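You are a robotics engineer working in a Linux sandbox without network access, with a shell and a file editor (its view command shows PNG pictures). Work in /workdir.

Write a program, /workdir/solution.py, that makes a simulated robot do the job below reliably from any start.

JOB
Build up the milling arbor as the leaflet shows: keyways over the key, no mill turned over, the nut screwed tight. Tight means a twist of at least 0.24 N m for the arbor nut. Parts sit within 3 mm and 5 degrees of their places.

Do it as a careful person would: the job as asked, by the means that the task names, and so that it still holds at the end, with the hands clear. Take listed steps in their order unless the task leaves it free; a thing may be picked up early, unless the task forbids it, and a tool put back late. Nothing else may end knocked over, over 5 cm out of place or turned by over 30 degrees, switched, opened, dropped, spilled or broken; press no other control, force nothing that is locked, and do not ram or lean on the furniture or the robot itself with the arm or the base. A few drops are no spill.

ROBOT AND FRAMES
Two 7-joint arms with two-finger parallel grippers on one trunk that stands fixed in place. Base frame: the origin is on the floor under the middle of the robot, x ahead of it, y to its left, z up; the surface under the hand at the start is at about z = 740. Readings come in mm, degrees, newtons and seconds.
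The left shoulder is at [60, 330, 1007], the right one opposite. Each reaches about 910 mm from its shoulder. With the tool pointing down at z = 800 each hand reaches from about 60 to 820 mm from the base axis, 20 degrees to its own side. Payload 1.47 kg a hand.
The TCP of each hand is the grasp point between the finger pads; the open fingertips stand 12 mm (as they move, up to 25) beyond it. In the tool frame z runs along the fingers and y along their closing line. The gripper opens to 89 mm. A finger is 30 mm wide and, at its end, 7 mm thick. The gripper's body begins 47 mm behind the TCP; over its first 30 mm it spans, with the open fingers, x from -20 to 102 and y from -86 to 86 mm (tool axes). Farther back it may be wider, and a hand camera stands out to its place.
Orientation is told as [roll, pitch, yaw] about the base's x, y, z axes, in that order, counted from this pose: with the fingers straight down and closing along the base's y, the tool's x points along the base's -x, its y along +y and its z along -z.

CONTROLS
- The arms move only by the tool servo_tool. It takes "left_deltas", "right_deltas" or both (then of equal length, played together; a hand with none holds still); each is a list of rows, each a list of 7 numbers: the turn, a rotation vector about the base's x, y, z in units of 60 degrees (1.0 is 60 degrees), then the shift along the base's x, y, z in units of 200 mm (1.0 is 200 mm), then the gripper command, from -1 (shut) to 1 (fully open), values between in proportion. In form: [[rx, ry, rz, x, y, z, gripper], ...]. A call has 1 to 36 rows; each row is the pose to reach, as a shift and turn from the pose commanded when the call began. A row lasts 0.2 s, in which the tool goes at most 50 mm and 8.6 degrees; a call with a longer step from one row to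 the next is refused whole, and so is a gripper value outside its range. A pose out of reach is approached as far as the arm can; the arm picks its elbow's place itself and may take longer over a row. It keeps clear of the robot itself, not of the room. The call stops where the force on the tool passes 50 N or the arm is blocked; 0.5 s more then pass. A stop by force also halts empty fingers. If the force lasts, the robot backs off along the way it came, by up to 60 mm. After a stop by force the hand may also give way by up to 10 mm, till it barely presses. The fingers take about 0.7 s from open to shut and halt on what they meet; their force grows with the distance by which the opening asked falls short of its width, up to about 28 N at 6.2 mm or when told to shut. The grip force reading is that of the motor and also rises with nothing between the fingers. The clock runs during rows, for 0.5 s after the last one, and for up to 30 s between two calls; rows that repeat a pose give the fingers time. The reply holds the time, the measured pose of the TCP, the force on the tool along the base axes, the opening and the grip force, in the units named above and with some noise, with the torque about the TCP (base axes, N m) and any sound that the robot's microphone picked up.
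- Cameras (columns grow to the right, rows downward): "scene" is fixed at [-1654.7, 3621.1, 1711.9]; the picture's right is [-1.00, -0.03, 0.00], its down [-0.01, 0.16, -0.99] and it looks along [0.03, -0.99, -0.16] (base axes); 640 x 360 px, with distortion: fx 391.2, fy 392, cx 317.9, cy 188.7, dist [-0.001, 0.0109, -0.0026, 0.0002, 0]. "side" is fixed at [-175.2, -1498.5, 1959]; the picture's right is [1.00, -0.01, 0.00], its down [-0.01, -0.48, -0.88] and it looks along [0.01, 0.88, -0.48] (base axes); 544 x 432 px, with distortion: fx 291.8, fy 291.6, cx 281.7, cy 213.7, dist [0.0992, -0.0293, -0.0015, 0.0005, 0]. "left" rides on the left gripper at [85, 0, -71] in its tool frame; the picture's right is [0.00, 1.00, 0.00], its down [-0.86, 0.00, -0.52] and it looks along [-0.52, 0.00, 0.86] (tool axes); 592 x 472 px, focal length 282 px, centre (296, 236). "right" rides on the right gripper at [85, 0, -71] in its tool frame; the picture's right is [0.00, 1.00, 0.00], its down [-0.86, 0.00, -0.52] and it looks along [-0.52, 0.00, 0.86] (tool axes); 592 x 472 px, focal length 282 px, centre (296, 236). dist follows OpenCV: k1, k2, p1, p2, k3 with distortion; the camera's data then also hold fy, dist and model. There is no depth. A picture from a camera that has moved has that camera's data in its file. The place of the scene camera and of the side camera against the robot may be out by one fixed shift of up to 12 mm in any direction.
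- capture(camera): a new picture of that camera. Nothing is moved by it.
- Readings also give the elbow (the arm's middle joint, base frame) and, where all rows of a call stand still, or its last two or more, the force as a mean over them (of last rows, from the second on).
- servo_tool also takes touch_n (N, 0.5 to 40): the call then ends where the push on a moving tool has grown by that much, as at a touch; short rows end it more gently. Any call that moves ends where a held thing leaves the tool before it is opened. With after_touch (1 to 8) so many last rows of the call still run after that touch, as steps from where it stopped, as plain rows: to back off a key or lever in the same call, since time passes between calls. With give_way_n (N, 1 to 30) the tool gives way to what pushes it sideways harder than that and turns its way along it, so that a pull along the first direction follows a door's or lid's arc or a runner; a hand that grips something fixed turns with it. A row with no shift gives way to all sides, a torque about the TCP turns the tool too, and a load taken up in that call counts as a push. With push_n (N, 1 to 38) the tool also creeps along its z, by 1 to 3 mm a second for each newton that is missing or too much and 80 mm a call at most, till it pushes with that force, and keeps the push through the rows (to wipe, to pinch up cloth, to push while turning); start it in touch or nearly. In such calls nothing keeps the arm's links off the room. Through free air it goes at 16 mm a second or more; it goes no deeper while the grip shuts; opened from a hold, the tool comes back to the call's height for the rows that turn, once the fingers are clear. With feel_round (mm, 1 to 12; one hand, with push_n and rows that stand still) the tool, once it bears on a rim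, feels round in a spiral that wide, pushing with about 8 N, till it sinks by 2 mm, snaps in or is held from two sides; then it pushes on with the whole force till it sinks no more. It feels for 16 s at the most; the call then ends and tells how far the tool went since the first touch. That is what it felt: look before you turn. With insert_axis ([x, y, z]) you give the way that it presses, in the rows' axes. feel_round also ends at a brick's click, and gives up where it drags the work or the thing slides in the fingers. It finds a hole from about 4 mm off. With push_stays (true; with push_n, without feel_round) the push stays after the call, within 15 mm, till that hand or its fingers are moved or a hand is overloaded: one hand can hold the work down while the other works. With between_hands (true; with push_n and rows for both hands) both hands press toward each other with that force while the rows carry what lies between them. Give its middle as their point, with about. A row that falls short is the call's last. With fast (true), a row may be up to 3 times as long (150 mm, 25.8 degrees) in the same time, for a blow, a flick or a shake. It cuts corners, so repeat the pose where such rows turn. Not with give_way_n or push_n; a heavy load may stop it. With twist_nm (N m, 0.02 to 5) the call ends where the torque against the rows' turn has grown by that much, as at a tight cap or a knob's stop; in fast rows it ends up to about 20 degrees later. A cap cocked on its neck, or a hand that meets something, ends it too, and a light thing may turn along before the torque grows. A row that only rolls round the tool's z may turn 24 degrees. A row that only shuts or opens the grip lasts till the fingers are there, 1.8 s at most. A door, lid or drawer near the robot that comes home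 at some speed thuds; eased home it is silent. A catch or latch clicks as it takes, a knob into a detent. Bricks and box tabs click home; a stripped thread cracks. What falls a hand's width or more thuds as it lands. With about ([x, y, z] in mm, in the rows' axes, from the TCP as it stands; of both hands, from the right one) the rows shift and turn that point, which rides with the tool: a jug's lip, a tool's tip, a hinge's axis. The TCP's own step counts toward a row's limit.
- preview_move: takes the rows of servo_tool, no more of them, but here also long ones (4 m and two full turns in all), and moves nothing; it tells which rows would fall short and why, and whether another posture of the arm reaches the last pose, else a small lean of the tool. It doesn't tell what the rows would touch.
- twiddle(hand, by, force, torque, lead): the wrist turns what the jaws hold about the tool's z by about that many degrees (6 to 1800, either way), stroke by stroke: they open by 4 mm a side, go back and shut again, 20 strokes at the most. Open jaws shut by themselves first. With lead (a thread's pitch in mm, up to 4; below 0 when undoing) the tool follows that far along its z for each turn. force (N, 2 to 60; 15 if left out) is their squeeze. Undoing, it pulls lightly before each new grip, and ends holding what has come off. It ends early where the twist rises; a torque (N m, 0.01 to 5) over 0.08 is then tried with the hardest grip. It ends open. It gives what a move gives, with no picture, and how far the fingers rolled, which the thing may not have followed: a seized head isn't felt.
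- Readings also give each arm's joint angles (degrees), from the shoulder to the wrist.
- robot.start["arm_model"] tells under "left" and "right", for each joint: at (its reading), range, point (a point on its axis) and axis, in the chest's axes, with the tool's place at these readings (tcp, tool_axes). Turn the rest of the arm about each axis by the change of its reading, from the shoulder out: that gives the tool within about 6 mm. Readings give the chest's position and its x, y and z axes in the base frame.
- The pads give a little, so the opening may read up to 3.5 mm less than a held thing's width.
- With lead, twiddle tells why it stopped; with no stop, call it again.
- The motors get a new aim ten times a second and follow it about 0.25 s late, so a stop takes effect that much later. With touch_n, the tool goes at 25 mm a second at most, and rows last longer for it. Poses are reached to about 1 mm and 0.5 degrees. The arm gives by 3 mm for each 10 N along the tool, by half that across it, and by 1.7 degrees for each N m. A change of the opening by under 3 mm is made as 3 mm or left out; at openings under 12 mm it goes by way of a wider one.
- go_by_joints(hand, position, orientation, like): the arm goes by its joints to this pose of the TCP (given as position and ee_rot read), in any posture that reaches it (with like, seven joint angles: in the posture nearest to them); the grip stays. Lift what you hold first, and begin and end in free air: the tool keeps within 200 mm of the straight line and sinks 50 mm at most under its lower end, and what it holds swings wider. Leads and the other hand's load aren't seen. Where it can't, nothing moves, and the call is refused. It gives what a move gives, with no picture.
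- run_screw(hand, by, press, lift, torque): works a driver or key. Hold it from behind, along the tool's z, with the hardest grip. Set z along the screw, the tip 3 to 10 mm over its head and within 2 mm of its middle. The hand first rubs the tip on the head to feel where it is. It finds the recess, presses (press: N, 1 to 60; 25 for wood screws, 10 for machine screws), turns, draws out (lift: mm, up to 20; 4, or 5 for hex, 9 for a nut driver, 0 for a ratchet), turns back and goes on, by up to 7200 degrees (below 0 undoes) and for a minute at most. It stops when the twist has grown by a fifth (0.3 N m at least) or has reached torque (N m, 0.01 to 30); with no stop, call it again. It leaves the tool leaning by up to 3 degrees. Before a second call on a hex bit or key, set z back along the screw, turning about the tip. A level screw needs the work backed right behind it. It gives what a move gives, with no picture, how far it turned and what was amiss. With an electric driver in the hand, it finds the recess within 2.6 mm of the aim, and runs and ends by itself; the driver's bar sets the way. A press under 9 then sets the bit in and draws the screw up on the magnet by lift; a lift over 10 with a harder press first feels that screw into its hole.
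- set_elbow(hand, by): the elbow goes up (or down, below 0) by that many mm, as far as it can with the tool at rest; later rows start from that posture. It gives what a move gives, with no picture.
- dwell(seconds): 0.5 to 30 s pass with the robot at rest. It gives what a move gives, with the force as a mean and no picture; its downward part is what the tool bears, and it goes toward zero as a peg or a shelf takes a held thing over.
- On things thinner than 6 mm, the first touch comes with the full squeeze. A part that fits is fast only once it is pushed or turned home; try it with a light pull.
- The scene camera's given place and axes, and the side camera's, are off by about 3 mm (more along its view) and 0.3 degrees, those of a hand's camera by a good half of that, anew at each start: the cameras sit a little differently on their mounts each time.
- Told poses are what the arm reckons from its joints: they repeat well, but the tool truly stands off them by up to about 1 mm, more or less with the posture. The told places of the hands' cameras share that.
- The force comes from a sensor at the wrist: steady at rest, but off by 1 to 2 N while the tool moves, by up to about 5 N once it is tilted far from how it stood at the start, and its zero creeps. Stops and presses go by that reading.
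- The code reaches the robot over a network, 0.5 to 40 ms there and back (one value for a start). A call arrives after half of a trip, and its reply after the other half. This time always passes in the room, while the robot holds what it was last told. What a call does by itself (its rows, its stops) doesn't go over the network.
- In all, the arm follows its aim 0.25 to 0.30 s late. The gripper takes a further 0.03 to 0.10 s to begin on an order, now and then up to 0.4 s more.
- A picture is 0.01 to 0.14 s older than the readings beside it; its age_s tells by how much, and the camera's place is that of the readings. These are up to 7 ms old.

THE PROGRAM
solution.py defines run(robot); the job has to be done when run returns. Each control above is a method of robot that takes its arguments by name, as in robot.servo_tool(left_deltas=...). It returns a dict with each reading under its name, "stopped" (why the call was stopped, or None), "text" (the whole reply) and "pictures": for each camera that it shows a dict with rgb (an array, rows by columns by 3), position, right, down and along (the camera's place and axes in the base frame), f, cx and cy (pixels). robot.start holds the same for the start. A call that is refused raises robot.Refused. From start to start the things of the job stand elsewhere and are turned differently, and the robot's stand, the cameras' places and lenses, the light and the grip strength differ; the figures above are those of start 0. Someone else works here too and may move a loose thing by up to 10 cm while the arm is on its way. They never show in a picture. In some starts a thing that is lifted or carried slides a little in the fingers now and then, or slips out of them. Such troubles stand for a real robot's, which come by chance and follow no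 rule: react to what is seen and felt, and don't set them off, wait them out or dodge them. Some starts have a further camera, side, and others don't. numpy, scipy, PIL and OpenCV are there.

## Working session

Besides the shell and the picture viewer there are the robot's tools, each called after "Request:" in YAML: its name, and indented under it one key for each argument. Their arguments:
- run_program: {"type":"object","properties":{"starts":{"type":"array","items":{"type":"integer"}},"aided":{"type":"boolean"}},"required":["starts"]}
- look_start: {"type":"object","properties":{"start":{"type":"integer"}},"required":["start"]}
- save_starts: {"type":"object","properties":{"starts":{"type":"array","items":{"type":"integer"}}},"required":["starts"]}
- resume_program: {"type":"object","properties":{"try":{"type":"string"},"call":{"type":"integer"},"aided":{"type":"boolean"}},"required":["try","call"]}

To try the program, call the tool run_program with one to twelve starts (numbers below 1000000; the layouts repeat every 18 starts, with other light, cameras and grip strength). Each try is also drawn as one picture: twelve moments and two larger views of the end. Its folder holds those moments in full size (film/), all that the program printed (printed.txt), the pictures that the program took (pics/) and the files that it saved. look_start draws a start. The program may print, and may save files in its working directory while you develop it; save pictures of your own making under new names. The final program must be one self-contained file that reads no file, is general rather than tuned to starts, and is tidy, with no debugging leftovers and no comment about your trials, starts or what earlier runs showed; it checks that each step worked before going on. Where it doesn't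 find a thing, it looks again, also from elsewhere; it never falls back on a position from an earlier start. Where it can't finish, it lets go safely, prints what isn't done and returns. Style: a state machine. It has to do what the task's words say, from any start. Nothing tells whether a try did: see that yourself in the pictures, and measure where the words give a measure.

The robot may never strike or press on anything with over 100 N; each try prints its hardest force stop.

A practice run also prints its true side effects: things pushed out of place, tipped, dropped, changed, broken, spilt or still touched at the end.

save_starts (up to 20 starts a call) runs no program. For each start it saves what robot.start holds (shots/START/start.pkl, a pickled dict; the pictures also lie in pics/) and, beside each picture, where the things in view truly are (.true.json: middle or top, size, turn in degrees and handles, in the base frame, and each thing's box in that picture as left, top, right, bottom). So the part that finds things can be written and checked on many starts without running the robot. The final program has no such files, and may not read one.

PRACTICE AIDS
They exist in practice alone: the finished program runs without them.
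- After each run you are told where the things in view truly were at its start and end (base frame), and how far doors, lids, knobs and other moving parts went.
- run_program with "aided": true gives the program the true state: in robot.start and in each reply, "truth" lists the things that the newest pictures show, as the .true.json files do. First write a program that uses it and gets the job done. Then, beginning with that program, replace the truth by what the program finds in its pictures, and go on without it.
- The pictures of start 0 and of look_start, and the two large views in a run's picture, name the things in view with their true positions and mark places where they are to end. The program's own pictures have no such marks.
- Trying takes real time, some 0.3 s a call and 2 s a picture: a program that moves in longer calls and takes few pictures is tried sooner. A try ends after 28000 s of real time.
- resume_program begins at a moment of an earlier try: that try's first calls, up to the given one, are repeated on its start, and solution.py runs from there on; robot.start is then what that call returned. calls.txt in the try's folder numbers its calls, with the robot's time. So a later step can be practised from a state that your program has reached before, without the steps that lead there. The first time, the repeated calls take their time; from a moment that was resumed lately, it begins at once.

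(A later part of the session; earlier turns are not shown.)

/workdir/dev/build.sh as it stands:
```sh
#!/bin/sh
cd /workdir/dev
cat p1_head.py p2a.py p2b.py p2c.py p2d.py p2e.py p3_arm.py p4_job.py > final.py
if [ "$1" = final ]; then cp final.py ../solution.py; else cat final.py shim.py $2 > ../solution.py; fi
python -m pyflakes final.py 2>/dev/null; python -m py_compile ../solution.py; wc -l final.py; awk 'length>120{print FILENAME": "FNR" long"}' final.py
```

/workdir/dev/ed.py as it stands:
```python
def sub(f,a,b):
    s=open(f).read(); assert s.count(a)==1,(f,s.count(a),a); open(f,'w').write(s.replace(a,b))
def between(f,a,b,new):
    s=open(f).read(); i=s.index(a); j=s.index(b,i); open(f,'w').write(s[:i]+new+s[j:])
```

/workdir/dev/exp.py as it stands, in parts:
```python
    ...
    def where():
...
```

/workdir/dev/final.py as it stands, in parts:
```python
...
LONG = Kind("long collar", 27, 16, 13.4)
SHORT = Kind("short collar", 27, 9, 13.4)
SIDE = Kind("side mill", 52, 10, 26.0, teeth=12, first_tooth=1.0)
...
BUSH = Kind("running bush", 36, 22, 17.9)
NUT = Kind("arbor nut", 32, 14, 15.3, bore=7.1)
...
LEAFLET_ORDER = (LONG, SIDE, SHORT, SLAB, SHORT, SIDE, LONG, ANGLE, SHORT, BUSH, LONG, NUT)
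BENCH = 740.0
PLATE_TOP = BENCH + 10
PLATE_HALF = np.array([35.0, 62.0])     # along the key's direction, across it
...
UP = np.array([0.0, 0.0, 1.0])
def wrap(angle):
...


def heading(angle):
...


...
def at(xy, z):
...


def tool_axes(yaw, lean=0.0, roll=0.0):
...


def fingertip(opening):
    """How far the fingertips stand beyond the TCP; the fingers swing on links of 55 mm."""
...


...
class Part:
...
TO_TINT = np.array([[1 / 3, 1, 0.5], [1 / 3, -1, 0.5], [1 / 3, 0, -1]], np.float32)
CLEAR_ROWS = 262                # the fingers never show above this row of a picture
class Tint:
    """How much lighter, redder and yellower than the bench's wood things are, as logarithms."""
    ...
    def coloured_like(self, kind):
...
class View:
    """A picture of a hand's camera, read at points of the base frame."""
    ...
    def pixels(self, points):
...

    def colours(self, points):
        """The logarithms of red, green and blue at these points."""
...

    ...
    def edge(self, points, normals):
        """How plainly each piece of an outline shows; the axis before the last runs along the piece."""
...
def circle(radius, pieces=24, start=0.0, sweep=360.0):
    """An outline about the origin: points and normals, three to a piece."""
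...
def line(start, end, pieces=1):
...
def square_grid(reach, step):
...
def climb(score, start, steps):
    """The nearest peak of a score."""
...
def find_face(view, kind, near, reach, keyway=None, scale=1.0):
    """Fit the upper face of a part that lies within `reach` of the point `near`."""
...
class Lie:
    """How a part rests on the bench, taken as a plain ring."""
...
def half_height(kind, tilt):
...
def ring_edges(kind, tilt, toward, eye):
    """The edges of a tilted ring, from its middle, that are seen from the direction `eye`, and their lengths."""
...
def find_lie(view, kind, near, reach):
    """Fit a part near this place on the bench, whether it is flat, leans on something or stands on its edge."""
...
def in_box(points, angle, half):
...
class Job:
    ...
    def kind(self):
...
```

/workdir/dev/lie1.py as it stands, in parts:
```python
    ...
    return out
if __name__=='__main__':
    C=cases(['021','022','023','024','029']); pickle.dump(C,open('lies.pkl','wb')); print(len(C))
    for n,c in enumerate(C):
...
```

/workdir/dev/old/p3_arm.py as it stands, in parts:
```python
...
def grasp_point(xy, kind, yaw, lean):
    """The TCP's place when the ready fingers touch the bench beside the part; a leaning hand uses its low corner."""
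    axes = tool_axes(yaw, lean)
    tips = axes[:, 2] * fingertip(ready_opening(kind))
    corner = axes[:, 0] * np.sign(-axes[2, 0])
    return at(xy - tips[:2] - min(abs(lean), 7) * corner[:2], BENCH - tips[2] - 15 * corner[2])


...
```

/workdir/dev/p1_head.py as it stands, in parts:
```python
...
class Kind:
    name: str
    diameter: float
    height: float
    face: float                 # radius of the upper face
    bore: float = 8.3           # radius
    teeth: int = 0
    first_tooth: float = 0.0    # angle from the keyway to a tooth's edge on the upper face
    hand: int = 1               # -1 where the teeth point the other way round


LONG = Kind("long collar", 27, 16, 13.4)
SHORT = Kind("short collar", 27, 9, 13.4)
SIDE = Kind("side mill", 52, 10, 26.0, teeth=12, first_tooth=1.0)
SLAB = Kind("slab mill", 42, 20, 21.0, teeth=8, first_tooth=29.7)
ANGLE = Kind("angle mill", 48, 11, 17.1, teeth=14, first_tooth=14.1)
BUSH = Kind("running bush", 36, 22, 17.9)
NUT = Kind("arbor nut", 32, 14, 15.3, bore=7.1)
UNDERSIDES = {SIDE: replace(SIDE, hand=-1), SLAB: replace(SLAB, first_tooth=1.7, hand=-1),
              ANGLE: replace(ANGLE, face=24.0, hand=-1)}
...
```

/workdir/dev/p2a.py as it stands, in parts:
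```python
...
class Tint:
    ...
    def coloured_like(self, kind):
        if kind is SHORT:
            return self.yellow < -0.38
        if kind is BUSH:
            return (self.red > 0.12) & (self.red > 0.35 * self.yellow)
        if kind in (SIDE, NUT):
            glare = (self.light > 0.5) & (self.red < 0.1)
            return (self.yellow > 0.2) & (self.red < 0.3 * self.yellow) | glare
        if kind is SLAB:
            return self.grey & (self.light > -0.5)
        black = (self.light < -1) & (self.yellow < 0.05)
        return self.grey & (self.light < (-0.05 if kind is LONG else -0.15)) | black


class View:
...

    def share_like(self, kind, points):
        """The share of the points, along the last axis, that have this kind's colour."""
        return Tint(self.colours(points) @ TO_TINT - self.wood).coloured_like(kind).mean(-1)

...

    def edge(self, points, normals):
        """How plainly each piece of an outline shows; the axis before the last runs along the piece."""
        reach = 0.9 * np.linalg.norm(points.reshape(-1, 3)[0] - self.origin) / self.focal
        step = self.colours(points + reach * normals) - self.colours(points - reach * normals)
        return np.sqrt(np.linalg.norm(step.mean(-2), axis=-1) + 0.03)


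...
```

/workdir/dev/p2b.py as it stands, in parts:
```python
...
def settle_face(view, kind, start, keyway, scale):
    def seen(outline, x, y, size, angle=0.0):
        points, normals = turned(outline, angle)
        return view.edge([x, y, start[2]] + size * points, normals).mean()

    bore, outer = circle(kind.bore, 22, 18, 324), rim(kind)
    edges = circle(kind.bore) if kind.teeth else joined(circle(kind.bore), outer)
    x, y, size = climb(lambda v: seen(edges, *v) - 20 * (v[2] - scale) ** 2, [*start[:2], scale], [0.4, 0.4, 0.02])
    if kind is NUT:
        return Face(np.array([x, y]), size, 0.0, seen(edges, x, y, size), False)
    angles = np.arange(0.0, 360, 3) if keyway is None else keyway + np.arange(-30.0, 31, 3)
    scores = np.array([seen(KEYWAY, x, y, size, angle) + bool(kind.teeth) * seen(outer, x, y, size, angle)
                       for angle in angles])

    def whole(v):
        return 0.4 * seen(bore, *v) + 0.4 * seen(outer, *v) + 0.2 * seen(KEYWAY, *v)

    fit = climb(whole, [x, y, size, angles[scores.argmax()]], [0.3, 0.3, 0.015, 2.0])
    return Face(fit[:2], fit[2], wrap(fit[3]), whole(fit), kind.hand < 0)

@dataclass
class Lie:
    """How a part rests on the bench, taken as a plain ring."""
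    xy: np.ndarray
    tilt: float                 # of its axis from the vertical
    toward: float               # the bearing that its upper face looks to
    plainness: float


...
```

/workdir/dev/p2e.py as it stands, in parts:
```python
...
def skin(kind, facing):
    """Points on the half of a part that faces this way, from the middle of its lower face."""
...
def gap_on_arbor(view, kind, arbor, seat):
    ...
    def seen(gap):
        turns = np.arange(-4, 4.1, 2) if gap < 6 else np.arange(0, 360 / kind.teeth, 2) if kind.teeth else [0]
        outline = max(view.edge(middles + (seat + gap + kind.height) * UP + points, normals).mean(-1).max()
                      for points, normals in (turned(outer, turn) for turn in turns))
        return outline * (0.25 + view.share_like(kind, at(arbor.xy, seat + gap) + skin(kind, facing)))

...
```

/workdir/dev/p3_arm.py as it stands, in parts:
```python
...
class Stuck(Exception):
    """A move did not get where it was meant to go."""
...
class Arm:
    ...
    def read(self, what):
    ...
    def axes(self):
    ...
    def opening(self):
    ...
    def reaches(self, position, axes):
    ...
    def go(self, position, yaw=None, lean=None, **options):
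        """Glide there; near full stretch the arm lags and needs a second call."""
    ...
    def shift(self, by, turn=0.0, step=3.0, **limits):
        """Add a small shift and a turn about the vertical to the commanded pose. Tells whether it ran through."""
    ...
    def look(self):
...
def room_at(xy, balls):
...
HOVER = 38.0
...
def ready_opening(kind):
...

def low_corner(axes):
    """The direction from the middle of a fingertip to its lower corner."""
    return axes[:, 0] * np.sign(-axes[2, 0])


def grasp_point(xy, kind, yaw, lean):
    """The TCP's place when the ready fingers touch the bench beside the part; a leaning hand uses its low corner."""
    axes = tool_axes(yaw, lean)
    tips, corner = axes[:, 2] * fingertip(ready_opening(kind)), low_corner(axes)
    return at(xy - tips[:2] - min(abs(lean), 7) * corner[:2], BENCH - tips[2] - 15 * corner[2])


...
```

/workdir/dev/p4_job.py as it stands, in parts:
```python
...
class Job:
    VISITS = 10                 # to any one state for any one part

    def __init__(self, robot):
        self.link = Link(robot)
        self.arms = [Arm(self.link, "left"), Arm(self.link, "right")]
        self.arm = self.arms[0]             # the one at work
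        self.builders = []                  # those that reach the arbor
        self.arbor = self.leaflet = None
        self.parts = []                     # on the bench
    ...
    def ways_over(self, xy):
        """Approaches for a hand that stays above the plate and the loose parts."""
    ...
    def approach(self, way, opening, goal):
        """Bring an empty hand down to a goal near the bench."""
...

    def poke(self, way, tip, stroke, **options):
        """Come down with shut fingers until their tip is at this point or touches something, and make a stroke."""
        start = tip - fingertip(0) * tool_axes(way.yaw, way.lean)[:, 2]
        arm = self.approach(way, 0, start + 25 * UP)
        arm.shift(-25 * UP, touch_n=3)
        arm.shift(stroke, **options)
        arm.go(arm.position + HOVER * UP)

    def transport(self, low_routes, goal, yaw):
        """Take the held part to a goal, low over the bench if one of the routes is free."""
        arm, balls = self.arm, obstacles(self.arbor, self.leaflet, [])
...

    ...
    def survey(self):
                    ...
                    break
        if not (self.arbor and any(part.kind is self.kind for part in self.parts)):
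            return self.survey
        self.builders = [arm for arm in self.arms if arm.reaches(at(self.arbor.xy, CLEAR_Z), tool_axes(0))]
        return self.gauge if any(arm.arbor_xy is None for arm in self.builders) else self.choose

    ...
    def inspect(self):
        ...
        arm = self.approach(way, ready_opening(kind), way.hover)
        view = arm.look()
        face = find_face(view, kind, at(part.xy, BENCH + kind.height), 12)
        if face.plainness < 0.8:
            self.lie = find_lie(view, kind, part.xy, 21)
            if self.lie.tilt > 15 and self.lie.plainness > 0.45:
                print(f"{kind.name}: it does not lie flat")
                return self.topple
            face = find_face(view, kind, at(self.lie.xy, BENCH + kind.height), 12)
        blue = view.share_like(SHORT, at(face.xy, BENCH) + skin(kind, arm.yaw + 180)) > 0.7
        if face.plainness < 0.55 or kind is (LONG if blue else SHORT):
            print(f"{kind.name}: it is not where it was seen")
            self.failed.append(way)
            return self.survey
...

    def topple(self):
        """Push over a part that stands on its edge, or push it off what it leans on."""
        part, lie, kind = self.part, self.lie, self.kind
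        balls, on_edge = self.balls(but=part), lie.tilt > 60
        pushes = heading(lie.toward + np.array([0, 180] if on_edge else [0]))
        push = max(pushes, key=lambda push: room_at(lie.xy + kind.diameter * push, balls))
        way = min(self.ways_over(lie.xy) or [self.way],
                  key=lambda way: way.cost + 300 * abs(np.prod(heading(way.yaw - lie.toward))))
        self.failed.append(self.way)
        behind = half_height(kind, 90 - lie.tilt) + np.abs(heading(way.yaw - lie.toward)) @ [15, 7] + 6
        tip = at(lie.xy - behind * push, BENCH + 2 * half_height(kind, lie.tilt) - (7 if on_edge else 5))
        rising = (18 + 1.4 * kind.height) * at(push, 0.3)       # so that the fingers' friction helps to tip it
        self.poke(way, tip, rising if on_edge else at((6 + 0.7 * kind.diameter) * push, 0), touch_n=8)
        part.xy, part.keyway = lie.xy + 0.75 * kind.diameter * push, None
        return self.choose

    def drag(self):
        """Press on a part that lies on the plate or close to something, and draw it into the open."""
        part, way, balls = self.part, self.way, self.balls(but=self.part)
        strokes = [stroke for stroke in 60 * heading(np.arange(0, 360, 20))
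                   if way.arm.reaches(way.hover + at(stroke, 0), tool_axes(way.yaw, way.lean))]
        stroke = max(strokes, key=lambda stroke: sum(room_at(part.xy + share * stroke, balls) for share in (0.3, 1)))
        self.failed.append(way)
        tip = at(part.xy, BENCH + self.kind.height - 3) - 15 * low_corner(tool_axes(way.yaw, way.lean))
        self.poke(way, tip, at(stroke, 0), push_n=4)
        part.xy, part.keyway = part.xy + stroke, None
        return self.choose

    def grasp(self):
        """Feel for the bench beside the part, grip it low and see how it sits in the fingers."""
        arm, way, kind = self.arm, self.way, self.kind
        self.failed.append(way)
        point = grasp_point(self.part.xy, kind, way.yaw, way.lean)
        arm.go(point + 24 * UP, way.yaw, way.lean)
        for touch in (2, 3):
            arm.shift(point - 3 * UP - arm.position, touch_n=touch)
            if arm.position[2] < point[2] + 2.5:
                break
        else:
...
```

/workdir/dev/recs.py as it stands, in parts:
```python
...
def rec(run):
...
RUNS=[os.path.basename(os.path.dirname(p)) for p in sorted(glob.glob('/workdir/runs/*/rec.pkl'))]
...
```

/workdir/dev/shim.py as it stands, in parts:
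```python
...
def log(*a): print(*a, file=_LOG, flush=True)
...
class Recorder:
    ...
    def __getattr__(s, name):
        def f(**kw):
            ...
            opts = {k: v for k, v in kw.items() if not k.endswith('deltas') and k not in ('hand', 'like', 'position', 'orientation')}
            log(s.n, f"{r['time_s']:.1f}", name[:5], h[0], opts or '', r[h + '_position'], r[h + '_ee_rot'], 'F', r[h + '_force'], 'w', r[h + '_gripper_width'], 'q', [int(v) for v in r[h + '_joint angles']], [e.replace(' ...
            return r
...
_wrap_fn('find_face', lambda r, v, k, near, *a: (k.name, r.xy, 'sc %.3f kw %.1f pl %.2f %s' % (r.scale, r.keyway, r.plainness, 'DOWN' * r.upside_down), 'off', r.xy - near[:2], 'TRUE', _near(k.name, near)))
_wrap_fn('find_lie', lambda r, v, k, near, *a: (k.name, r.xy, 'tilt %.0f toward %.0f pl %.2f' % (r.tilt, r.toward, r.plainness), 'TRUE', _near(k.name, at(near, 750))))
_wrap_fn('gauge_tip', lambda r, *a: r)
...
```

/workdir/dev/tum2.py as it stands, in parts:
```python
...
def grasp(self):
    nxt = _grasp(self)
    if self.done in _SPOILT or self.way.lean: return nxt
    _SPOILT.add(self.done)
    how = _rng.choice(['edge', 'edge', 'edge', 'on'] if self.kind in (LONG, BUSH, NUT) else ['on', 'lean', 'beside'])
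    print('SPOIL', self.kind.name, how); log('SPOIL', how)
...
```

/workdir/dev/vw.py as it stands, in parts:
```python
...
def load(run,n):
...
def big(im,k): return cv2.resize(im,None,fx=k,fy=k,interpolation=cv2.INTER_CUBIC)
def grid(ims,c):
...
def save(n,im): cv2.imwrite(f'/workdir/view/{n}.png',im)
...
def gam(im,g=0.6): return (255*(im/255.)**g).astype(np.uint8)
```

```bash
cd /workdir/dev; cat > lie2.py <<'EOF'
import sys,pickle,re
from final import *
import vw
C=pickle.load(open('lies.pkl','rb'))
ims=[]
for n in map(int,sys.argv[1:]):
    c=C[n]; v=View(c['r']['pic'],c['shift']); k=c['kind']
    lie=find_lie(v,k,c['near'],21)
    im=vw.gam(c['r']['pic']['rgb'][...,::-1].copy(),0.7); S=2; im=vw.big(im,S)
    eye=v.origin-at(c['near'],BENCH+k.diameter/2); eye/=np.linalg.norm(eye)
    P=ring_edges(k,lie.tilt,lie.toward,eye)[0].reshape(-1,3)+at(lie.xy,BENCH+half_height(k,lie.tilt))
    for q in v.pixels(P): cv2.circle(im,tuple(int(x) for x in (q+0.5)*S),1,(0,0,255),-1)
    q=(v.pixels(at(c['near'],750))*S).astype(int); x0=int(np.clip(q[0]-240,0,im.shape[1]-480)); y0=int(np.clip(q[1]-200,0,im.shape[0]-400))
    im=im[y0:y0+400,x0:x0+480].copy(); cv2.putText(im,f'{n} {k.name} {lie.plainness:.2f} {lie.tilt:.0f}',(5,18),0,0.6,(0,255,0),2); ims.append(im)
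vw.save('lie',vw.grid(ims,4))
EOF
python lie2.py 22 24 28 29 35 42 59 61 67 70 72 80
```

```text
(no output)
```

View /workdir/view/lie.png

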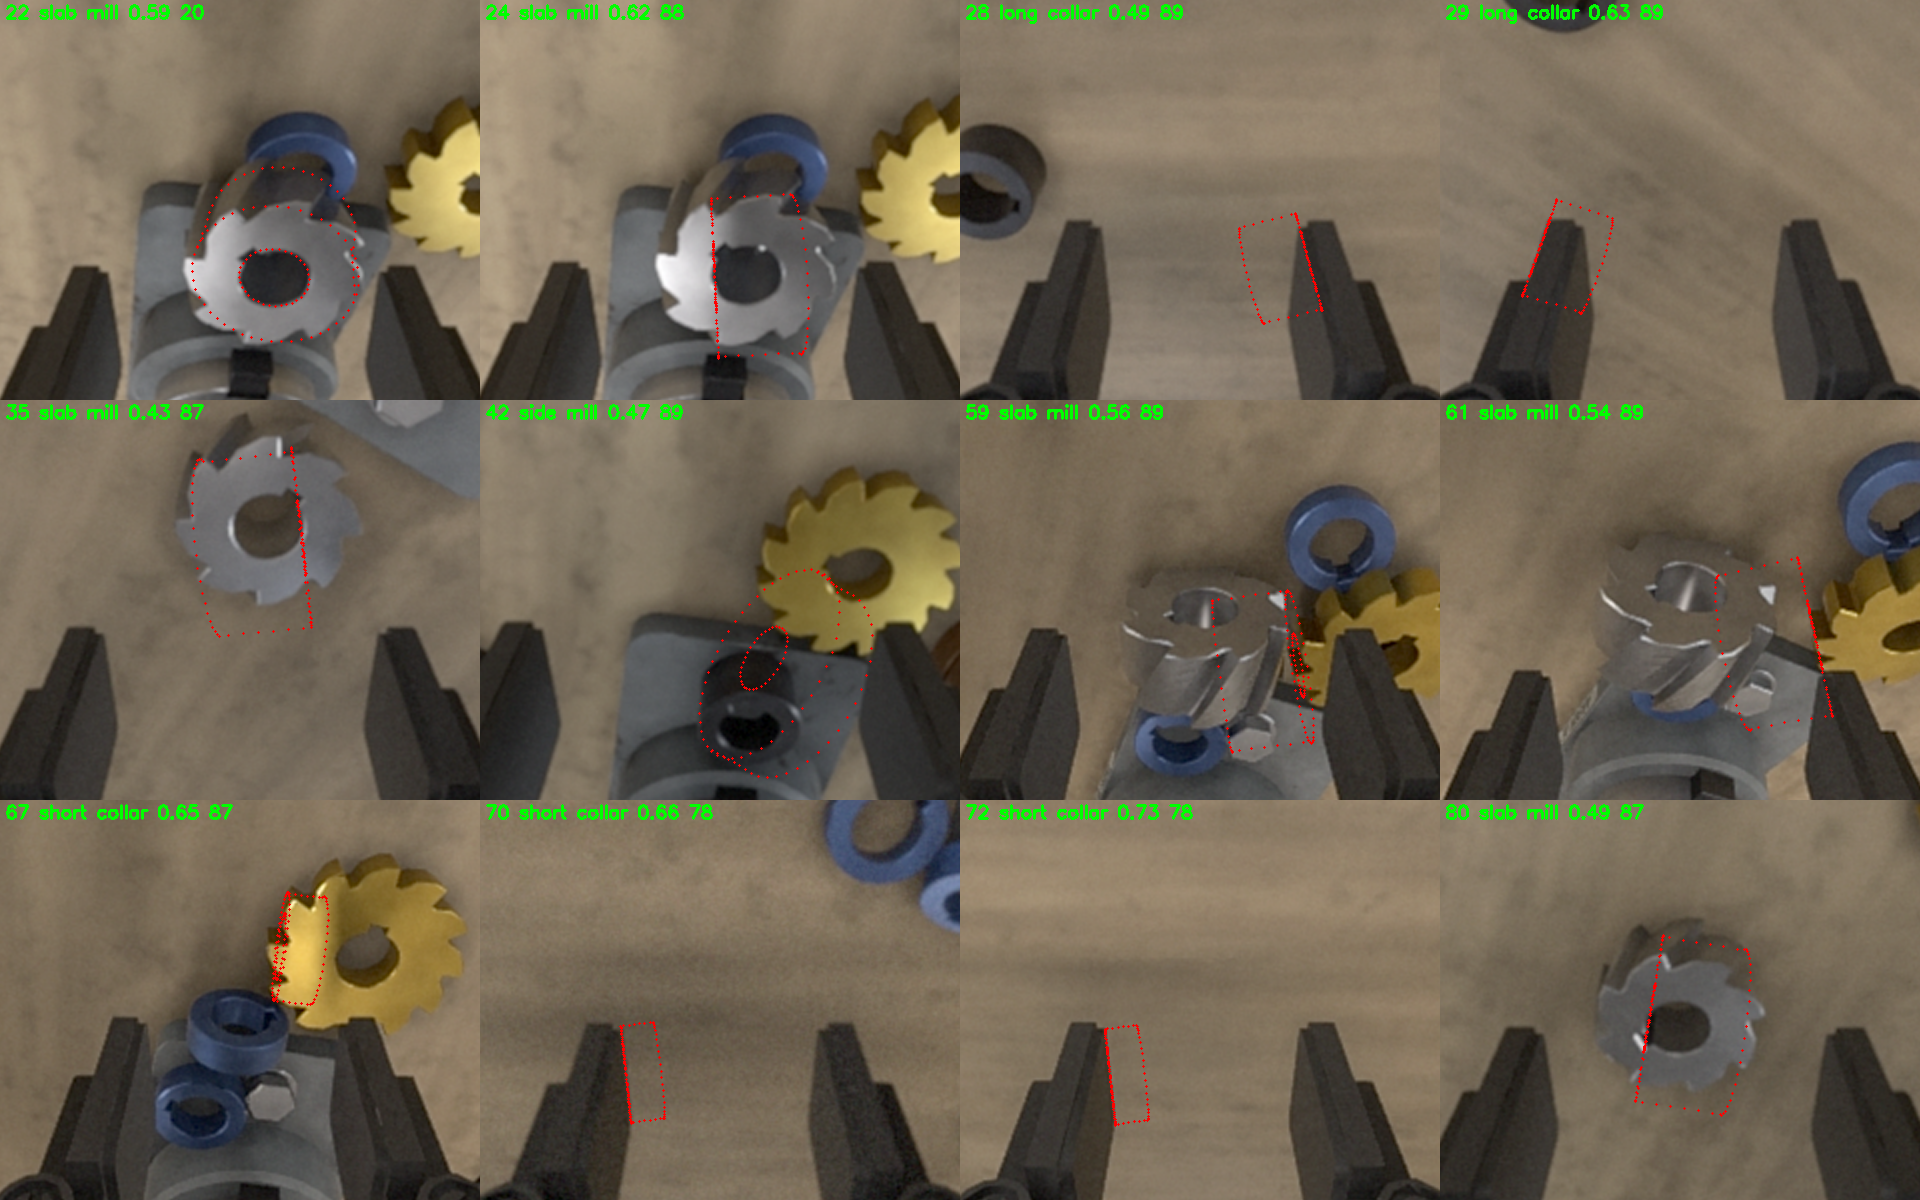

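```bash
cd /workdir/dev; cat > lie3.py <<'EOF'
import sys,pickle,re,time
from final import *
import vw
from multiprocessing import Pool
C=pickle.load(open('lies.pkl','rb'))

def ring_edges(kind, tilt, toward, eye):
    cos, sin = heading(tilt)
    axis = at(sin * heading(toward), cos)
    axis *= np.copysign(1, axis @ eye)
    side = np.cross(axis, eye) / np.linalg.norm(np.cross(axis, eye))
    radius, half = kind.diameter * (0.47 if kind.teeth else 0.5), kind.height / 2
    flanks = [line((-half, 0), (half, 0), 2)[0][..., ::-1] + [0, y, 0] for y in (-radius, radius)]
    outer = np.concatenate([circle(radius, 8, 90, 180)[0] + half * UP, circle(radius, 8, -90, 180)[0] - half * UP, *flanks])
    inner = np.concatenate([circle(radius, 8, -90, 180)[0], circle(kind.bore, 12)[0]]) + half * UP
    points = np.concatenate([outer, inner]) @ [np.cross(side, axis), side, axis]
    normals = np.cross(points[:, 2] - points[:, 0], eye)
    lengths = np.linalg.norm(normals, axis=1) + 1e-6
    weights = lengths * np.repeat([1, min(2.5 * axis @ eye, 1)], [len(outer), len(inner)])
    return points, (normals / lengths[:, None])[:, None], weights / weights.sum(), 0.8 * points[:len(outer), 1]

def find_lie(view, kind, near, reach, opening):
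    eye = view.origin - at(near, BENCH + kind.diameter / 2)
    eye /= np.linalg.norm(eye)
    def free(points):
        column, row = np.moveaxis(view.pixels(points), -1, 0)
        return (row < CLEAR_ROWS) | (np.abs(column - view.middle[0]) < 1.05 * opening)
    def seen(xy, tilt, toward, blur=1.0, parts=False):
        points, normals, weights, inside = ring_edges(kind, tilt, toward, eye)
        middles = at(xy, BENCH + half_height(kind, tilt))[..., None, :]
        edges = view.edge(middles[..., None, :] + points, blur * normals)
        e = np.where(free(middles + points[:, 1]), edges, 0.3) @ weights
        c = (Tint(view.colours(middles + inside) @ TO_TINT - view.wood).coloured_like(kind) & free(middles + inside)).mean(-1)
        return (e, c) if parts else e * (0.5 + 0.5 * c)
    spots = near + square_grid(reach, 1.5).reshape(-1, 2)
    def fit(tilt, towards):
        scores = np.array([seen(spots, tilt, toward, 3) for toward in towards])
        row, column = np.unravel_index(scores.argmax(), scores.shape)
        pose = [*spots[column], tilt, towards[row]]
        for blur in (2, 1):
            pose = climb(lambda v: seen(v[:2], *v[2:], blur), pose, [0.7, 0.7, 4, 4])
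        tilt = wrap(2 * pose[2]) / 2
        l = Lie(pose[:2], abs(tilt), pose[3] + 180 * (tilt < 0), seen(pose[:2], *pose[2:])); l.parts = seen(pose[:2], *pose[2:], parts=True); return l
    fits = [fit(0, [0]), fit(25, np.arange(0, 360, 20)), fit(90, np.arange(0, 180, 10))]
    return max(fits, key=lambda lie: lie.plainness)
K={k.name:k for k in LEAFLET_ORDER}
def one(n):
    c=C[n]; v=View(c['r']['pic'],c['shift']); k=K[c['kind'].name]; t=c['t']
    l=find_lie(v,k,c['near'],21,c['r']['read'][c['r']['hand']+'_gripper_width'])
    err=np.linalg.norm(l.xy-t['centre'][:2]) if t else 99
    off=np.linalg.norm(c['near']-t['centre'][:2]) if t else 99
    tt=min(t['tilt'],180-t['tilt']) if t else -1
    bad=err>4 or abs(tt-l.tilt)>12
    return bad, '%d %s %s err %.0f off %.0f tilt %.0f/%.0f pl %.2f e %.2f c %.2f z %s'%(n,c['run'][4:],k.name[:5],err,off,l.tilt,tt,l.plainness,*l.parts,t and t['centre'][2]), l.plainness, tt
if __name__=='__main__':
    with Pool(4) as p: R=p.map(one,range(len(C)))
    for r in R:
        if r[0]: print(r[1])
    print('good, tilted')
    for r in sorted(R,key=lambda r:r[2]):
        if not r[0] and r[3]>10 and r[2]<0.6: print(r[1])
    print('flat',np.round(sorted(r[2] for r in R if not r[0] and r[3]<=10),2))
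EOF
time OMP_NUM_THREADS=1 python lie3.py
```

```text
22 start66 slab  err 8 off 9 tilt 21/15 pl 0.53 e 0.60 c 0.75 z 764.0
23 start66 slab  err 10 off 9 tilt 24/15 pl 0.53 e 0.61 c 0.75 z 764.0
24 start66 slab  err 8 off 8 tilt 22/15 pl 0.51 e 0.62 c 0.65 z 764.0
25 start66 slab  err 34 off 26 tilt 33/15 pl 0.48 e 0.57 c 0.70 z 764.0
26 start66 slab  err 8 off 9 tilt 87/15 pl 0.51 e 0.58 c 0.75 z 764.0
27 start66 slab  err 33 off 26 tilt 87/2 pl 0.42 e 0.47 c 0.80 z 760.0
28 start67 long  err 48 off 57 tilt 87/0 pl 0.17 e 0.25 c 0.35 z 748.0
29 start67 long  err 80 off 67 tilt 86/0 pl 0.15 e 0.29 c 0.00 z 748.0
30 start67 long  err 101 off 73 tilt 83/0 pl 0.18 e 0.37 c 0.00 z 748.0
34 start67 slab  err 1 off 21 tilt 27/14 pl 0.47 e 0.49 c 0.90 z 755.0
35 start67 slab  err 9 off 26 tilt 89/0 pl 0.35 e 0.41 c 0.70 z 750.0
41 start67 side  err 7 off 36 tilt 14/0 pl 0.61 e 0.61 c 1.00 z 745.0
42 start67 side  err 16 off 38 tilt 30/0 pl 0.38 e 0.43 c 0.75 z 745.0
43 start67 side  err 37 off 55 tilt 88/0 pl 0.31 e 0.54 c 0.15 z 745.0
44 start67 side  err 50 off 70 tilt 89/0 pl 0.32 e 0.48 c 0.35 z 745.0
45 start67 side  err 65 off 86 tilt 84/0 pl 0.28 e 0.28 c 1.00 z 745.0
55 start68 side  err 99 off 99 tilt 6/-1 pl 0.58 e 0.58 c 1.00 z None
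56 start68 side  err 99 off 99 tilt 1/-1 pl 0.56 e 0.56 c 1.00 z None
59 start68 slab  err 19 off 4 tilt 90/90 pl 0.46 e 0.58 c 0.60 z 761.0
60 start68 slab  err 40 off 20 tilt 90/90 pl 0.42 e 0.48 c 0.75 z 761.0
61 start68 slab  err 15 off 5 tilt 24/90 pl 0.42 e 0.44 c 0.90 z 761.0
62 start68 slab  err 14 off 19 tilt 27/90 pl 0.39 e 0.40 c 0.95 z 761.0
70 start68 short err 87 off 60 tilt 89/0 pl 0.17 e 0.33 c 0.00 z 744.0
71 start68 short err 111 off 105 tilt 34/0 pl 0.17 e 0.33 c 0.00 z 744.0
72 start68 short err 172 off 143 tilt 80/0 pl 0.26 e 0.52 c 0.00 z 744.0
73 start68 short err 182 off 156 tilt 88/0 pl 0.19 e 0.37 c 0.00 z 744.0
74 start69 long  err 63 off 80 tilt 88/0 pl 0.14 e 0.28 c 0.00 z 748.0
79 start69 slab  err 4 off 4 tilt 28/35 pl 0.58 e 0.58 c 1.00 z 760.0
81 start69 slab  err 11 off 29 tilt 90/0 pl 0.35 e 0.47 c 0.50 z 750.0
88 start69 side  err 11 off 40 tilt 32/13 pl 0.47 e 0.55 c 0.70 z 751.0
89 start69 side  err 7 off 32 tilt 5/13 pl 0.47 e 0.47 c 1.00 z 751.0
91 start69 side  err 20 off 38 tilt 90/13 pl 0.44 e 0.47 c 0.90 z 751.0
92 start69 side  err 52 off 77 tilt 89/13 pl 0.27 e 0.39 c 0.40 z 751.0
good, tilted
0 start63 slab  err 3 off 9 tilt 90/90 pl 0.34 e 0.44 c 0.55 z 761.0
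33 start67 slab  err 3 off 29 tilt 19/15 pl 0.38 e 0.49 c 0.55 z 755.0
32 start67 slab  err 2 off 6 tilt 26/15 pl 0.49 e 0.53 c 0.85 z 755.0
63 start68 slab  err 2 off 5 tilt 28/32 pl 0.58 e 0.58 c 1.00 z 759.0
40 start67 side  err 3 off 0 tilt 18/12 pl 0.59 e 0.59 c 1.00 z 750.0
flat [0.25 0.4  0.41 0.41 0.57 0.57 0.59 0.6  0.67 0.67 0.68 0.68 0.69 0.69
 0.69 0.69 0.7  0.7  0.7  0.7  0.7  0.72 0.72 0.73 0.74 0.75 0.75 0.76
 0.77 0.78 0.8 ]
real	1m1.570s
user	1m49.851s
sys	0m7.094s
```

```bash
cd /workdir/dev; cat > lie4.py <<'EOF'
from lie3 import *
def two(n):
    c=C[n]; v=View(c['r']['pic'],c['shift']); k=K[c['kind'].name]; t=c['t']
    if not t: return None
    off=np.linalg.norm(c['near']-t['centre'][:2])
    if off>14: return None
    l=find_lie(v,k,c['near'],21,c['r']['read'][c['r']['hand']+'_gripper_width'])
    f=find_face(v,k,at(c['near'],BENCH+k.height),12)
    tt=min(t['tilt'],180-t['tilt'])
    return (k.name,tt,round(float(f.plainness),2),round(float(l.tilt)),round(float(l.plainness),2),round(float(l.parts[0]),2),n)
if __name__=='__main__':
    with Pool(4) as p: R=[r for r in p.map(two,range(len(C))) if r]
    last=None
    for r in sorted(R):
        if r[0]!=last: print('\n'+r[0]); last=r[0]
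        print(' true %d face %.2f lie %d %.2f (e %.2f) #%d |'%r[1:],end='')
EOF
OMP_NUM_THREADS=1 python lie4.py; echo; python - <<'EOF'
import glob,re,collections,numpy as np
D=collections.defaultdict(list)
for f in glob.glob('/workdir/runs/0[12]*/log.txt'):
    for l in open(f):
        m=re.match(r"= find_face inspect (\w+ \w+) \[(.*?)\].* pl ([\d.]+).*TRUE \(\[(.*?)\].*'tilt', (\d+)",l)
        if m and int(m[5]) in (0,180) and np.linalg.norm(np.array(m[2].split(),float)-np.array(m[4].split(','),float)[:2])<4: D[m[1]].append(float(m[3]))
for k,v in D.items(): print(k,len(v),np.percentile(v,[0,5,25,50,75]).round(2))
EOF
```

```text
long collar
 true 0 face 0.71 lie 0 0.75 (e 0.75) #48 | true 0 face 0.73 lie 0 0.80 (e 0.80) #2 | true 0 face 0.78 lie 1 0.75 (e 0.75) #47 | true 0 face 0.79 lie 1 0.77 (e 0.79) #75 | true 90 face 0.50 lie 87 0.71 (e 0.71) #20 | true 90 face 0.52 lie 87 0.68 (e 0.68) #12 | true 90 face 0.52 lie 88 0.75 (e 0.75) #54 | true 90 face 0.53 lie 88 0.73 (e 0.73) #51 | true 90 face 0.53 lie 88 0.81 (e 0.81) #13 | true 90 face 0.57 lie 88 0.78 (e 0.78) #50 | true 90 face 0.58 lie 88 0.81 (e 0.81) #17 | true 90 face 0.59 lie 88 0.85 (e 0.85) #18 | true 90 face 0.59 lie 88 0.86 (e 0.86) #16 | true 90 face 0.59 lie 89 0.66 (e 0.68) #53 | true 90 face 0.59 lie 89 0.82 (e 0.82) #19 | true 90 face 0.60 lie 87 0.76 (e 0.78) #49 | true 90 face 0.61 lie 88 0.82 (e 0.82) #14 | true 90 face 0.65 lie 88 0.85 (e 0.87) #15 |
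short collar
 true 0 face 0.63 lie 0 0.60 (e 0.63) #65 | true 0 face 0.66 lie 0 0.67 (e 0.67) #39 | true 0 face 0.66 lie 0 0.70 (e 0.70) #6 | true 0 face 0.66 lie 2 0.67 (e 0.67) #84 | true 0 face 0.70 lie 0 0.69 (e 0.69) #37 | true 0 face 0.71 lie 0 0.70 (e 0.70) #36 | true 0 face 0.72 lie 0 0.68 (e 0.68) #66 | true 0 face 0.72 lie 0 0.69 (e 0.69) #31 | true 0 face 0.72 lie 0 0.69 (e 0.69) #76 | true 0 face 0.73 lie 0 0.74 (e 0.74) #4 | true 0 face 0.75 lie 0 0.70 (e 0.70) #77 | true 0 face 0.75 lie 0 0.76 (e 0.76) #5 | true 0 face 0.75 lie 1 0.70 (e 0.70) #83 | true 0 face 0.76 lie 0 0.68 (e 0.68) #57 | true 0 face 0.76 lie 0 0.70 (e 0.70) #8 | true 0 face 0.76 lie 0 0.72 (e 0.72) #85 | true 0 face 0.77 lie 0 0.69 (e 0.69) #58 | true 0 face 0.79 lie 0 0.72 (e 0.72) #3 | true 0 face 0.79 lie 0 0.73 (e 0.73) #78 | true 0 face 0.79 lie 0 0.78 (e 0.78) #38 | true 90 face 0.47 lie 89 0.69 (e 0.69) #7 | true 90 face 0.67 lie 89 0.79 (e 0.79) #67 |
side mill
 true 0 face 0.71 lie 2 0.57 (e 0.57) #11 | true 0 face 0.77 lie 3 0.59 (e 0.59) #46 | true 0 face 0.78 lie 4 0.57 (e 0.57) #10 | true 12 face 0.73 lie 18 0.59 (e 0.59) #40 | true 20 face 0.70 lie 26 0.61 (e 0.61) #86 | true 90 face 0.52 lie 87 0.61 (e 0.62) #9 | true 90 face 0.54 lie 89 0.66 (e 0.66) #1 |
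slab mill
 true 0 face 0.78 lie 1 0.40 (e 0.50) #21 | true 0 face 0.78 lie 2 0.41 (e 0.49) #80 | true 15 face 0.56 lie 24 0.53 (e 0.61) #23 | true 15 face 0.65 lie 26 0.49 (e 0.53) #32 | true 15 face 0.69 lie 22 0.51 (e 0.62) #24 | true 15 face 0.70 lie 21 0.53 (e 0.60) #22 | true 15 face 0.73 lie 87 0.51 (e 0.58) #26 | true 32 face 0.62 lie 28 0.58 (e 0.58) #63 | true 35 face 0.68 lie 28 0.58 (e 0.58) #79 | true 90 face 0.50 lie 90 0.46 (e 0.58) #59 | true 90 face 0.51 lie 24 0.42 (e 0.44) #61 | true 90 face 0.55 lie 90 0.34 (e 0.44) #0 |
long collar 170 [0.64 0.75 0.86 0.92 1.  ]
side mill 129 [0.71 0.77 0.87 0.94 1.02]
short collar 185 [0.63 0.7  0.77 0.83 0.89]
slab mill 93 [0.77 0.78 0.92 0.99 1.09]
angle mill 53 [0.61 0.68 0.81 0.85 0.89]
running bush 44 [0.79 0.86 0.92 1.   1.04]
arbor nut 46 [0.74 0.84 0.91 0.94 1.02]
```

```bash
cd /workdir/dev; grep -n "^def ring_edges\|^def find_lie\|^@dataclass\|^class Lie" p2*.py; python - <<'EOF'
from ed import *
s=open('p2b.py').read()
i=s.index('def ring_edges'); 
print(repr(s[s.index('    return max(fits, key=lambda lie'):]))
new='''def ring_edges(kind, tilt, toward, eye):
    """The edges of a tilted ring that are seen from the direction `eye`, from its middle; the outermost come first.

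    With points and normals comes a weight for each piece, by its length in the picture.
    """
    cos, sin = heading(tilt)
    axis = at(sin * heading(toward), cos)
    axis *= np.copysign(1, axis @ eye)
    side = np.cross(axis, eye) / np.linalg.norm(np.cross(axis, eye))
    radius, half = kind.diameter * (0.47 if kind.teeth else 0.5), kind.height / 2
    flanks = [line((-half, 0), (half, 0), 2)[0][..., ::-1] + [0, y, 0] for y in (-radius, radius)]
    arc = circle(radius, 8, -90, 180)[0] - half * UP
    outer = np.concatenate([arc, -arc, *flanks])
    inner = np.concatenate([arc + 2 * half * UP, circle(kind.bore, 12)[0] + half * UP])
    points = np.concatenate([outer, inner]) @ [np.cross(side, axis), side, axis]
    normals = np.cross(points[:, 2] - points[:, 0], eye)
    lengths = np.linalg.norm(normals, axis=1) + 1e-6
    weights = lengths * np.repeat([1, min(2.5 * axis @ eye, 1)], [len(outer), len(inner)])
    return points, (normals / lengths[:, None])[:, None], weights / weights.sum()


def find_lie(view, kind, near, floor, opening):
    """Fit a part near this place, whether it is flat, leans on something or stands on its edge."""
    eye = view.origin - at(near, floor + kind.diameter / 2)
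    eye /= np.linalg.norm(eye)

    def seen(xy, tilt, toward, blur=1.0):
        points, normals, weights = ring_edges(kind, tilt, toward, eye)
        middles = at(xy, floor + half_height(kind, tilt))[..., None, :]
        edges = view.edge(middles[..., None, :] + points, blur * normals)
        inside = middles + 0.8 * points[:len(points) // 2, 1]
        colour = view.like(kind, inside) & view.shows(inside, opening)
        return np.where(view.shows(middles + points[:, 1], opening), edges, 0.3) @ weights * (1 + colour.mean(-1)) / 2

    spots = near + square_grid(21, 1.5).reshape(-1, 2)

    def fit(tilt, towards):
        scores = np.array([seen(spots, tilt, toward, 3) for toward in towards])
        row, column = np.unravel_index(scores.argmax(), scores.shape)
        pose = [*spots[column], tilt, towards[row]]
        for blur in (2, 1):
            pose = climb(lambda v: seen(v[:2], *v[2:], blur), pose, [0.7, 0.7, 4, 4])
        tilt = wrap(2 * pose[2]) / 2
        middle = at(pose[:2], floor + half_height(kind, tilt))
        return Lie(middle, abs(tilt), pose[3] + 180 * (tilt < 0), seen(pose[:2], *pose[2:]))

    fits = [fit(0, [0]), fit(25, np.arange(0, 360, 20)), fit(90, np.arange(0, 180, 10))]
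    return max(fits, key=lambda lie: lie.plainness)
'''
open('p2b.py','w').write(s[:i]+new)
sub('p2b.py','''    """How a part rests on the bench, taken as a plain ring."""
    xy: np.ndarray
''','''    """How a part rests, taken as a plain ring."""
    middle: np.ndarray
''')
sub('p2b.py','''kind.hand < 0)

@dataclass''','''kind.hand < 0)


@dataclass''')
between('p2a.py','    def share_like','    def edge(','''    def like(self, kind, points):
        """Which points have this kind's colour."""
        return Tint(self.colours(points) @ TO_TINT - self.wood).coloured_like(kind)

    def shows(self, points, opening=0.0):
        """Which points lie in the picture above the fingers, or between them at this opening."""
        column, row = np.moveaxis(self.pixels(points), -1, 0)
        clear = (row < CLEAR_ROWS) | (np.abs(column - self.middle[0]) < 1.05 * opening)
        return (column > 1) & (column < self.tone.shape[1] - 2) & (row > 1) & clear

''')
sub('p2e.py','view.share_like(kind, at(arbor.xy, seat + gap) + skin(kind, facing)))','view.like(kind, at(arbor.xy, seat + gap) + skin(kind, facing)).mean())')
EOF
head -c 100 p2c.py | od -c | head -3; head -c 100 p2b.py | od -c | head -2;  grep -n share_like p*.py
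```

```text
p2b.py:19:@dataclass
p2b.py:66:@dataclass
p2b.py:67:class Lie:
p2b.py:79:def ring_edges(kind, tilt, toward, eye):
p2b.py:95:def find_lie(view, kind, near, reach):
'    return max(fits, key=lambda lie: lie.plainness)\n\n\n'
0000000  \n   #       -   -   -   -   -   -   -   -   -   -   -   -   -
0000020   -   -   -   -   -   -   -   -   -   -   -   -   -   -   -   -
*
0000000  \n   #       -   -   -   -   -   -   -   -   -   -   -   -   -
0000020   -   -   -   -   -   -   -   -   -   -   -   -   -   -   -   -
p4_job.py:278:        blue = view.share_like(SHORT, at(face.xy, BENCH) + skin(kind, arm.yaw + 180)) > 0.7
```

```bash
cd /workdir/dev; python - <<'EOF'
from ed import *
f='p4_job.py'
between(f,'    def poke(self','    def transport(self','''    def poke(self, way, height, stroke, **options):
        """Come down with shut fingers to this height, or until they touch something, and make a stroke."""
        growth = fingertip(0) - fingertip(ready_opening(self.kind))
        arm = self.approach(way, 0, way.hover + HOVER * UP)
        arm.shift((height + growth - BENCH - 2 * HOVER) * UP, touch_n=3)
        arm.shift(stroke, **options)
        arm.go(arm.position + HOVER * UP)

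''')
between(f,'        view = arm.look()\n        face = find_face(view, kind, at(part.xy, BENCH','        if face.plainness < 0.55 or kind','''        view = arm.look()
        floor = PLATE_TOP if in_box(part.xy - self.arbor.xy, self.arbor.key, PLATE_HALF) else BENCH
        face = find_face(view, kind, at(part.xy, floor + kind.height), 12)
        if face.plainness < 0.8:
            self.lie = find_lie(view, kind, part.xy, floor, arm.opening)
            if self.lie.tilt > 15 and self.lie.plainness > 0.33:
                print(f"{kind.name}: it does not lie flat")
                part.xy = self.lie.middle[:2]
                return self.topple
            face = find_face(view, kind, at(self.lie.middle, floor + kind.height), 12)
        blue = view.like(SHORT, at(face.xy, floor) + skin(kind, arm.yaw + 180)).mean() > 0.7
''')
between(f,'    def topple(self):','    def grasp(self):','''    def topple(self):
        """Push over a part that stands on its edge, or push it off what it leans on."""
        part, lie, kind = self.part, self.lie, self.kind
        balls, on_edge = self.balls(but=part), lie.tilt > 60
        back = half_height(kind, 90 - lie.tilt) + 21
        pushes = heading(lie.toward + np.array([0, 180] if on_edge else [0]))
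        options = [(push, way) for push in pushes for way in self.ways_over(part.xy - back * push)]
        if not options:
            return self.drag

        def cost(option):
            push, way = option
            room = room_at(part.xy + kind.diameter * push, balls)
            return way.cost + 300 * abs(np.prod(heading(way.yaw - lie.toward))) - 3 * min(room, kind.diameter)

        push, way = min(options, key=cost)
        gap = 21 - np.abs(heading(way.yaw - lie.toward)) @ [15, 7]
        slope = 0.3 * on_edge           # the friction of rising fingers helps to tip it
        length = gap + (12 + 1.4 * kind.height if on_edge else 0.7 * kind.diameter)
        height = lie.middle[2] + half_height(kind, lie.tilt) - 5 - slope * gap
        self.failed.append(self.way)
        self.poke(way, height, length * at(push, slope), touch_n=8)
        return self.survey

    def drag(self):
        """Press on a part that lies on the plate or close to something, and draw it into the open."""
        xy, balls = self.part.xy, self.balls(but=self.part)
        self.failed.append(self.way)
        way = min(self.ways_over(xy), key=lambda way: way.cost, default=None)
        if way is None:
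            raise Stuck("no hand gets at it")
        strokes = [stroke for stroke in 60 * heading(np.arange(0, 360, 20))
                   if way.arm.reaches(way.hover + at(stroke, 0), tool_axes(way.yaw, way.lean))]
        stroke = max(strokes, key=lambda stroke: room_at(xy + stroke / 3, balls) + room_at(xy + stroke, balls))
        self.poke(way, BENCH + self.kind.height - 3, at(stroke, 0), push_n=4)
        return self.survey

''')
sub(f,'''        if not (self.arbor and any(part.kind is self.kind for part in self.parts)):
            return self.survey
''','''        if not self.arbor:
            return self.survey
        if not any(part.kind is self.kind for part in self.parts):      # on the plate it hardly shows from afar
            self.parts += [Part(self.kind, self.arbor.xy + 48 * heading(self.arbor.key + side)) for side in (90, -90)]
''')
sub(f,"VISITS = 10 ","VISITS = 14 ")
f='p3_arm.py'
between(f,'def low_corner','def grasp_point','')
sub(f,'''    tips, corner = axes[:, 2] * fingertip(ready_opening(kind)), low_corner(axes)
''','''    tips = axes[:, 2] * fingertip(ready_opening(kind))
    corner = axes[:, 0] * np.sign(-axes[2, 0])
''')
sub('shim.py',"(k.name, r.xy, 'tilt","(k.name, r.middle, 'tilt")
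sub('tum2.py',"if self.done in _SPOILT or self.way.lean: return nxt","if self.done in _SPOILT or self.way.lean or self.kind in LEAFLET_ORDER[self.done + 1:]: return nxt")
sub('tum2.py',"['edge', 'edge', 'edge', 'on'] if self.kind in (LONG, BUSH, NUT) else ['on', 'lean', 'beside']","['edge', 'edge', 'on'] if self.kind in (LONG, BUSH, NUT) else ['on', 'lean', 'beside']")
EOF
echo >> p2b.py; ./build.sh dev tum2.py; sed -n '/def ring_edges/,/def find_lie/p' final.py | tail -8; grep -n -B4 "the bench from above" final.py
cat > lie5.py <<'EOF'
import sys,pickle,glob,collections
from final import *
from recs import rec,near as nearT,pose,RUNS
from multiprocessing import Pool
def one(run):
    out=[]
    for r in rec(run):
        if r['tag']!='inspect' or not r['truth']: continue
        k=LEAFLET_ORDER[r['done']]; t=nearT(r,k.name,r['part'])
        if k in (LONG,SHORT) or not t or t['tilt'] not in (0,180) or np.linalg.norm(r['part']-t['centre'][:2])>12: continue
        if k is SIDE and r['done']==1: continue
        p,ax,e=pose(r); v=View(r['pic'],ax@r['shift'])
        f=find_face(v,k,at(r['part'],BENCH+k.height),12)
        if f.plainness>0.88: continue
        l=find_lie(v,k,r['part'],BENCH,r['read'][r['hand']+'_gripper_width'])
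        out.append((k.name,round(l.tilt),round(float(f.plainness),2),round(float(l.plainness),2),round(float(np.linalg.norm(l.middle[:2]-t['centre'][:2])),1),t['tilt'],round(e[1]),run))
    return out
if __name__=='__main__':
    with Pool(4) as p: R=sum(p.map(one,[r for r in RUNS if r>='012']),[])
    print(collections.Counter(r[0] for r in R))
    for r in sorted(R):
        if r[1]>8 or r[4]>4: print(r)
EOF
time OMP_NUM_THREADS=1 timeout 560 python lie5.py
```

```text
1488 final.py
    points = np.concatenate([outer, inner]) @ [np.cross(side, axis), side, axis]
    normals = np.cross(points[:, 2] - points[:, 0], eye)
    lengths = np.linalg.norm(normals, axis=1) + 1e-6
    weights = lengths * np.repeat([1, min(2.5 * axis @ eye, 1)], [len(outer), len(inner)])
    return points, (normals / lengths[:, None])[:, None], weights / weights.sum()


def find_lie(view, kind, near, floor, opening):
339-    fits = [fit(0, [0]), fit(25, np.arange(0, 360, 20)), fit(90, np.arange(0, 180, 10))]
340-    return max(fits, key=lambda lie: lie.plainness)
341-
342-
343:# ---------------------------------------------------------------- the bench from above
Counter({'angle mill': 30, 'side mill': 19, 'slab mill': 13, 'arbor nut': 8, 'running bush': 4})
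('angle mill', 0, 0.71, 0.52, 5.7, 0, 0, '020_start54')
('angle mill', 0, 0.79, 0.56, 5.7, 0, 0, '020_start52')
('angle mill', 0, 0.85, 0.55, 6.2, 0, 0, '020_start58')
('angle mill', 21, 0.87, 0.54, 5.5, 0, 0, '020_start58')
('angle mill', 22, 0.82, 0.52, 5.7, 0, 0, '020_start62')
('angle mill', 23, 0.8, 0.51, 6.6, 0, 0, '016_start44')
('angle mill', 23, 0.83, 0.59, 6.5, 0, 0, '012_start36')
('angle mill', 24, 0.87, 0.58, 9.0, 0, 0, '016_start46')
('angle mill', 26, 0.63, 0.48, 7.2, 0, 0, '012_start34')
('angle mill', 26, 0.7, 0.52, 8.7, 0, 0, '016_start47')
('angle mill', 26, 0.81, 0.54, 9.3, 0, 0, '024_start64')
('angle mill', 27, 0.84, 0.56, 7.0, 0, 0, '020_start58')
('side mill', 5, 0.87, 0.63, 4.7, 0, 0, '029_start67')
real	1m45.143s
user	3m22.372s
sys	0m4.402s
```

```bash
cd /workdir/dev; python - <<'EOF'
from ed import *
f='p1_head.py'
sub(f,'''    name: str
    diameter''','''    name: str
    colour: str
    diameter''')
for a,b in (('"long collar"','"dark"'),('"short collar"','"blue"'),('"side mill"','"gold"'),('"slab mill"','"bright"'),('"angle mill"','"darker"'),('"running bush"','"bronze"'),('"arbor nut"','"gold"')):
    sub(f,'Kind('+a+',','Kind('+a+', '+b+',')
sub(f,'"dark"','"grey"'); sub(f,'"darker"','"dark"')
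f='p2a.py'
sub(f,'if kind is SHORT:','if kind.colour == "blue":'); sub(f,'if kind is BUSH:','if kind.colour == "bronze":'); sub(f,'if kind in (SIDE, NUT):','if kind.colour == "gold":')
sub(f,'if kind is SLAB:','if kind.colour == "bright":'); sub(f,'if kind is LONG else','if kind.colour == "grey" else')
f='p2b.py'
sub(f,'''    radius, half = kind.diameter * (0.47 if kind.teeth else 0.5), kind.height / 2
    flanks = [line((-half, 0), (half, 0), 2)[0][..., ::-1] + [0, y, 0] for y in (-radius, radius)]
    arc = circle(radius, 8, -90, 180)[0] - half * UP
    outer = np.concatenate([arc, -arc, *flanks])
    inner = np.concatenate([arc + 2 * half * UP, circle(kind.bore, 12)[0] + half * UP])
''','''    (near, far), half = np.array([kind.face, kind.diameter / 2]) * (0.94 if kind.teeth else 1), kind.height / 2
    flanks = [line((-half, sign * far), (half, sign * near), 2)[0][..., ::-1] for sign in (-1, 1)]
    arc = circle(1, 8, -90, 180)[0]
    outer = np.concatenate([far * arc - half * UP, half * UP - near * arc, *flanks])
    inner = np.concatenate([near * arc, circle(kind.bore, 12)[0]]) + half * UP
''')
sub('p4_job.py','self.lie = find_lie(view, kind, part.xy','self.lie = find_lie(view, UNDERSIDES[kind] if face.upside_down else kind, part.xy')
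sub('lie5.py','l=find_lie(v,k,','l=find_lie(v,UNDERSIDES[k] if f.upside_down else k,')
sub('lie5.py',"if k in (LONG,SHORT) or","if k is not ANGLE or")
sub('lie5.py',"0.88","1.88")
EOF
./build.sh dev tum2.py;  time OMP_NUM_THREADS=1 timeout 560 python lie5.py
```

```text
1489 final.py
Counter({'angle mill': 47})
('angle mill', 7, 0.87, 0.7, 5.0, 0, 0, '016_start46')
real	0m52.290s
user	1m35.063s
sys	0m6.432s
```

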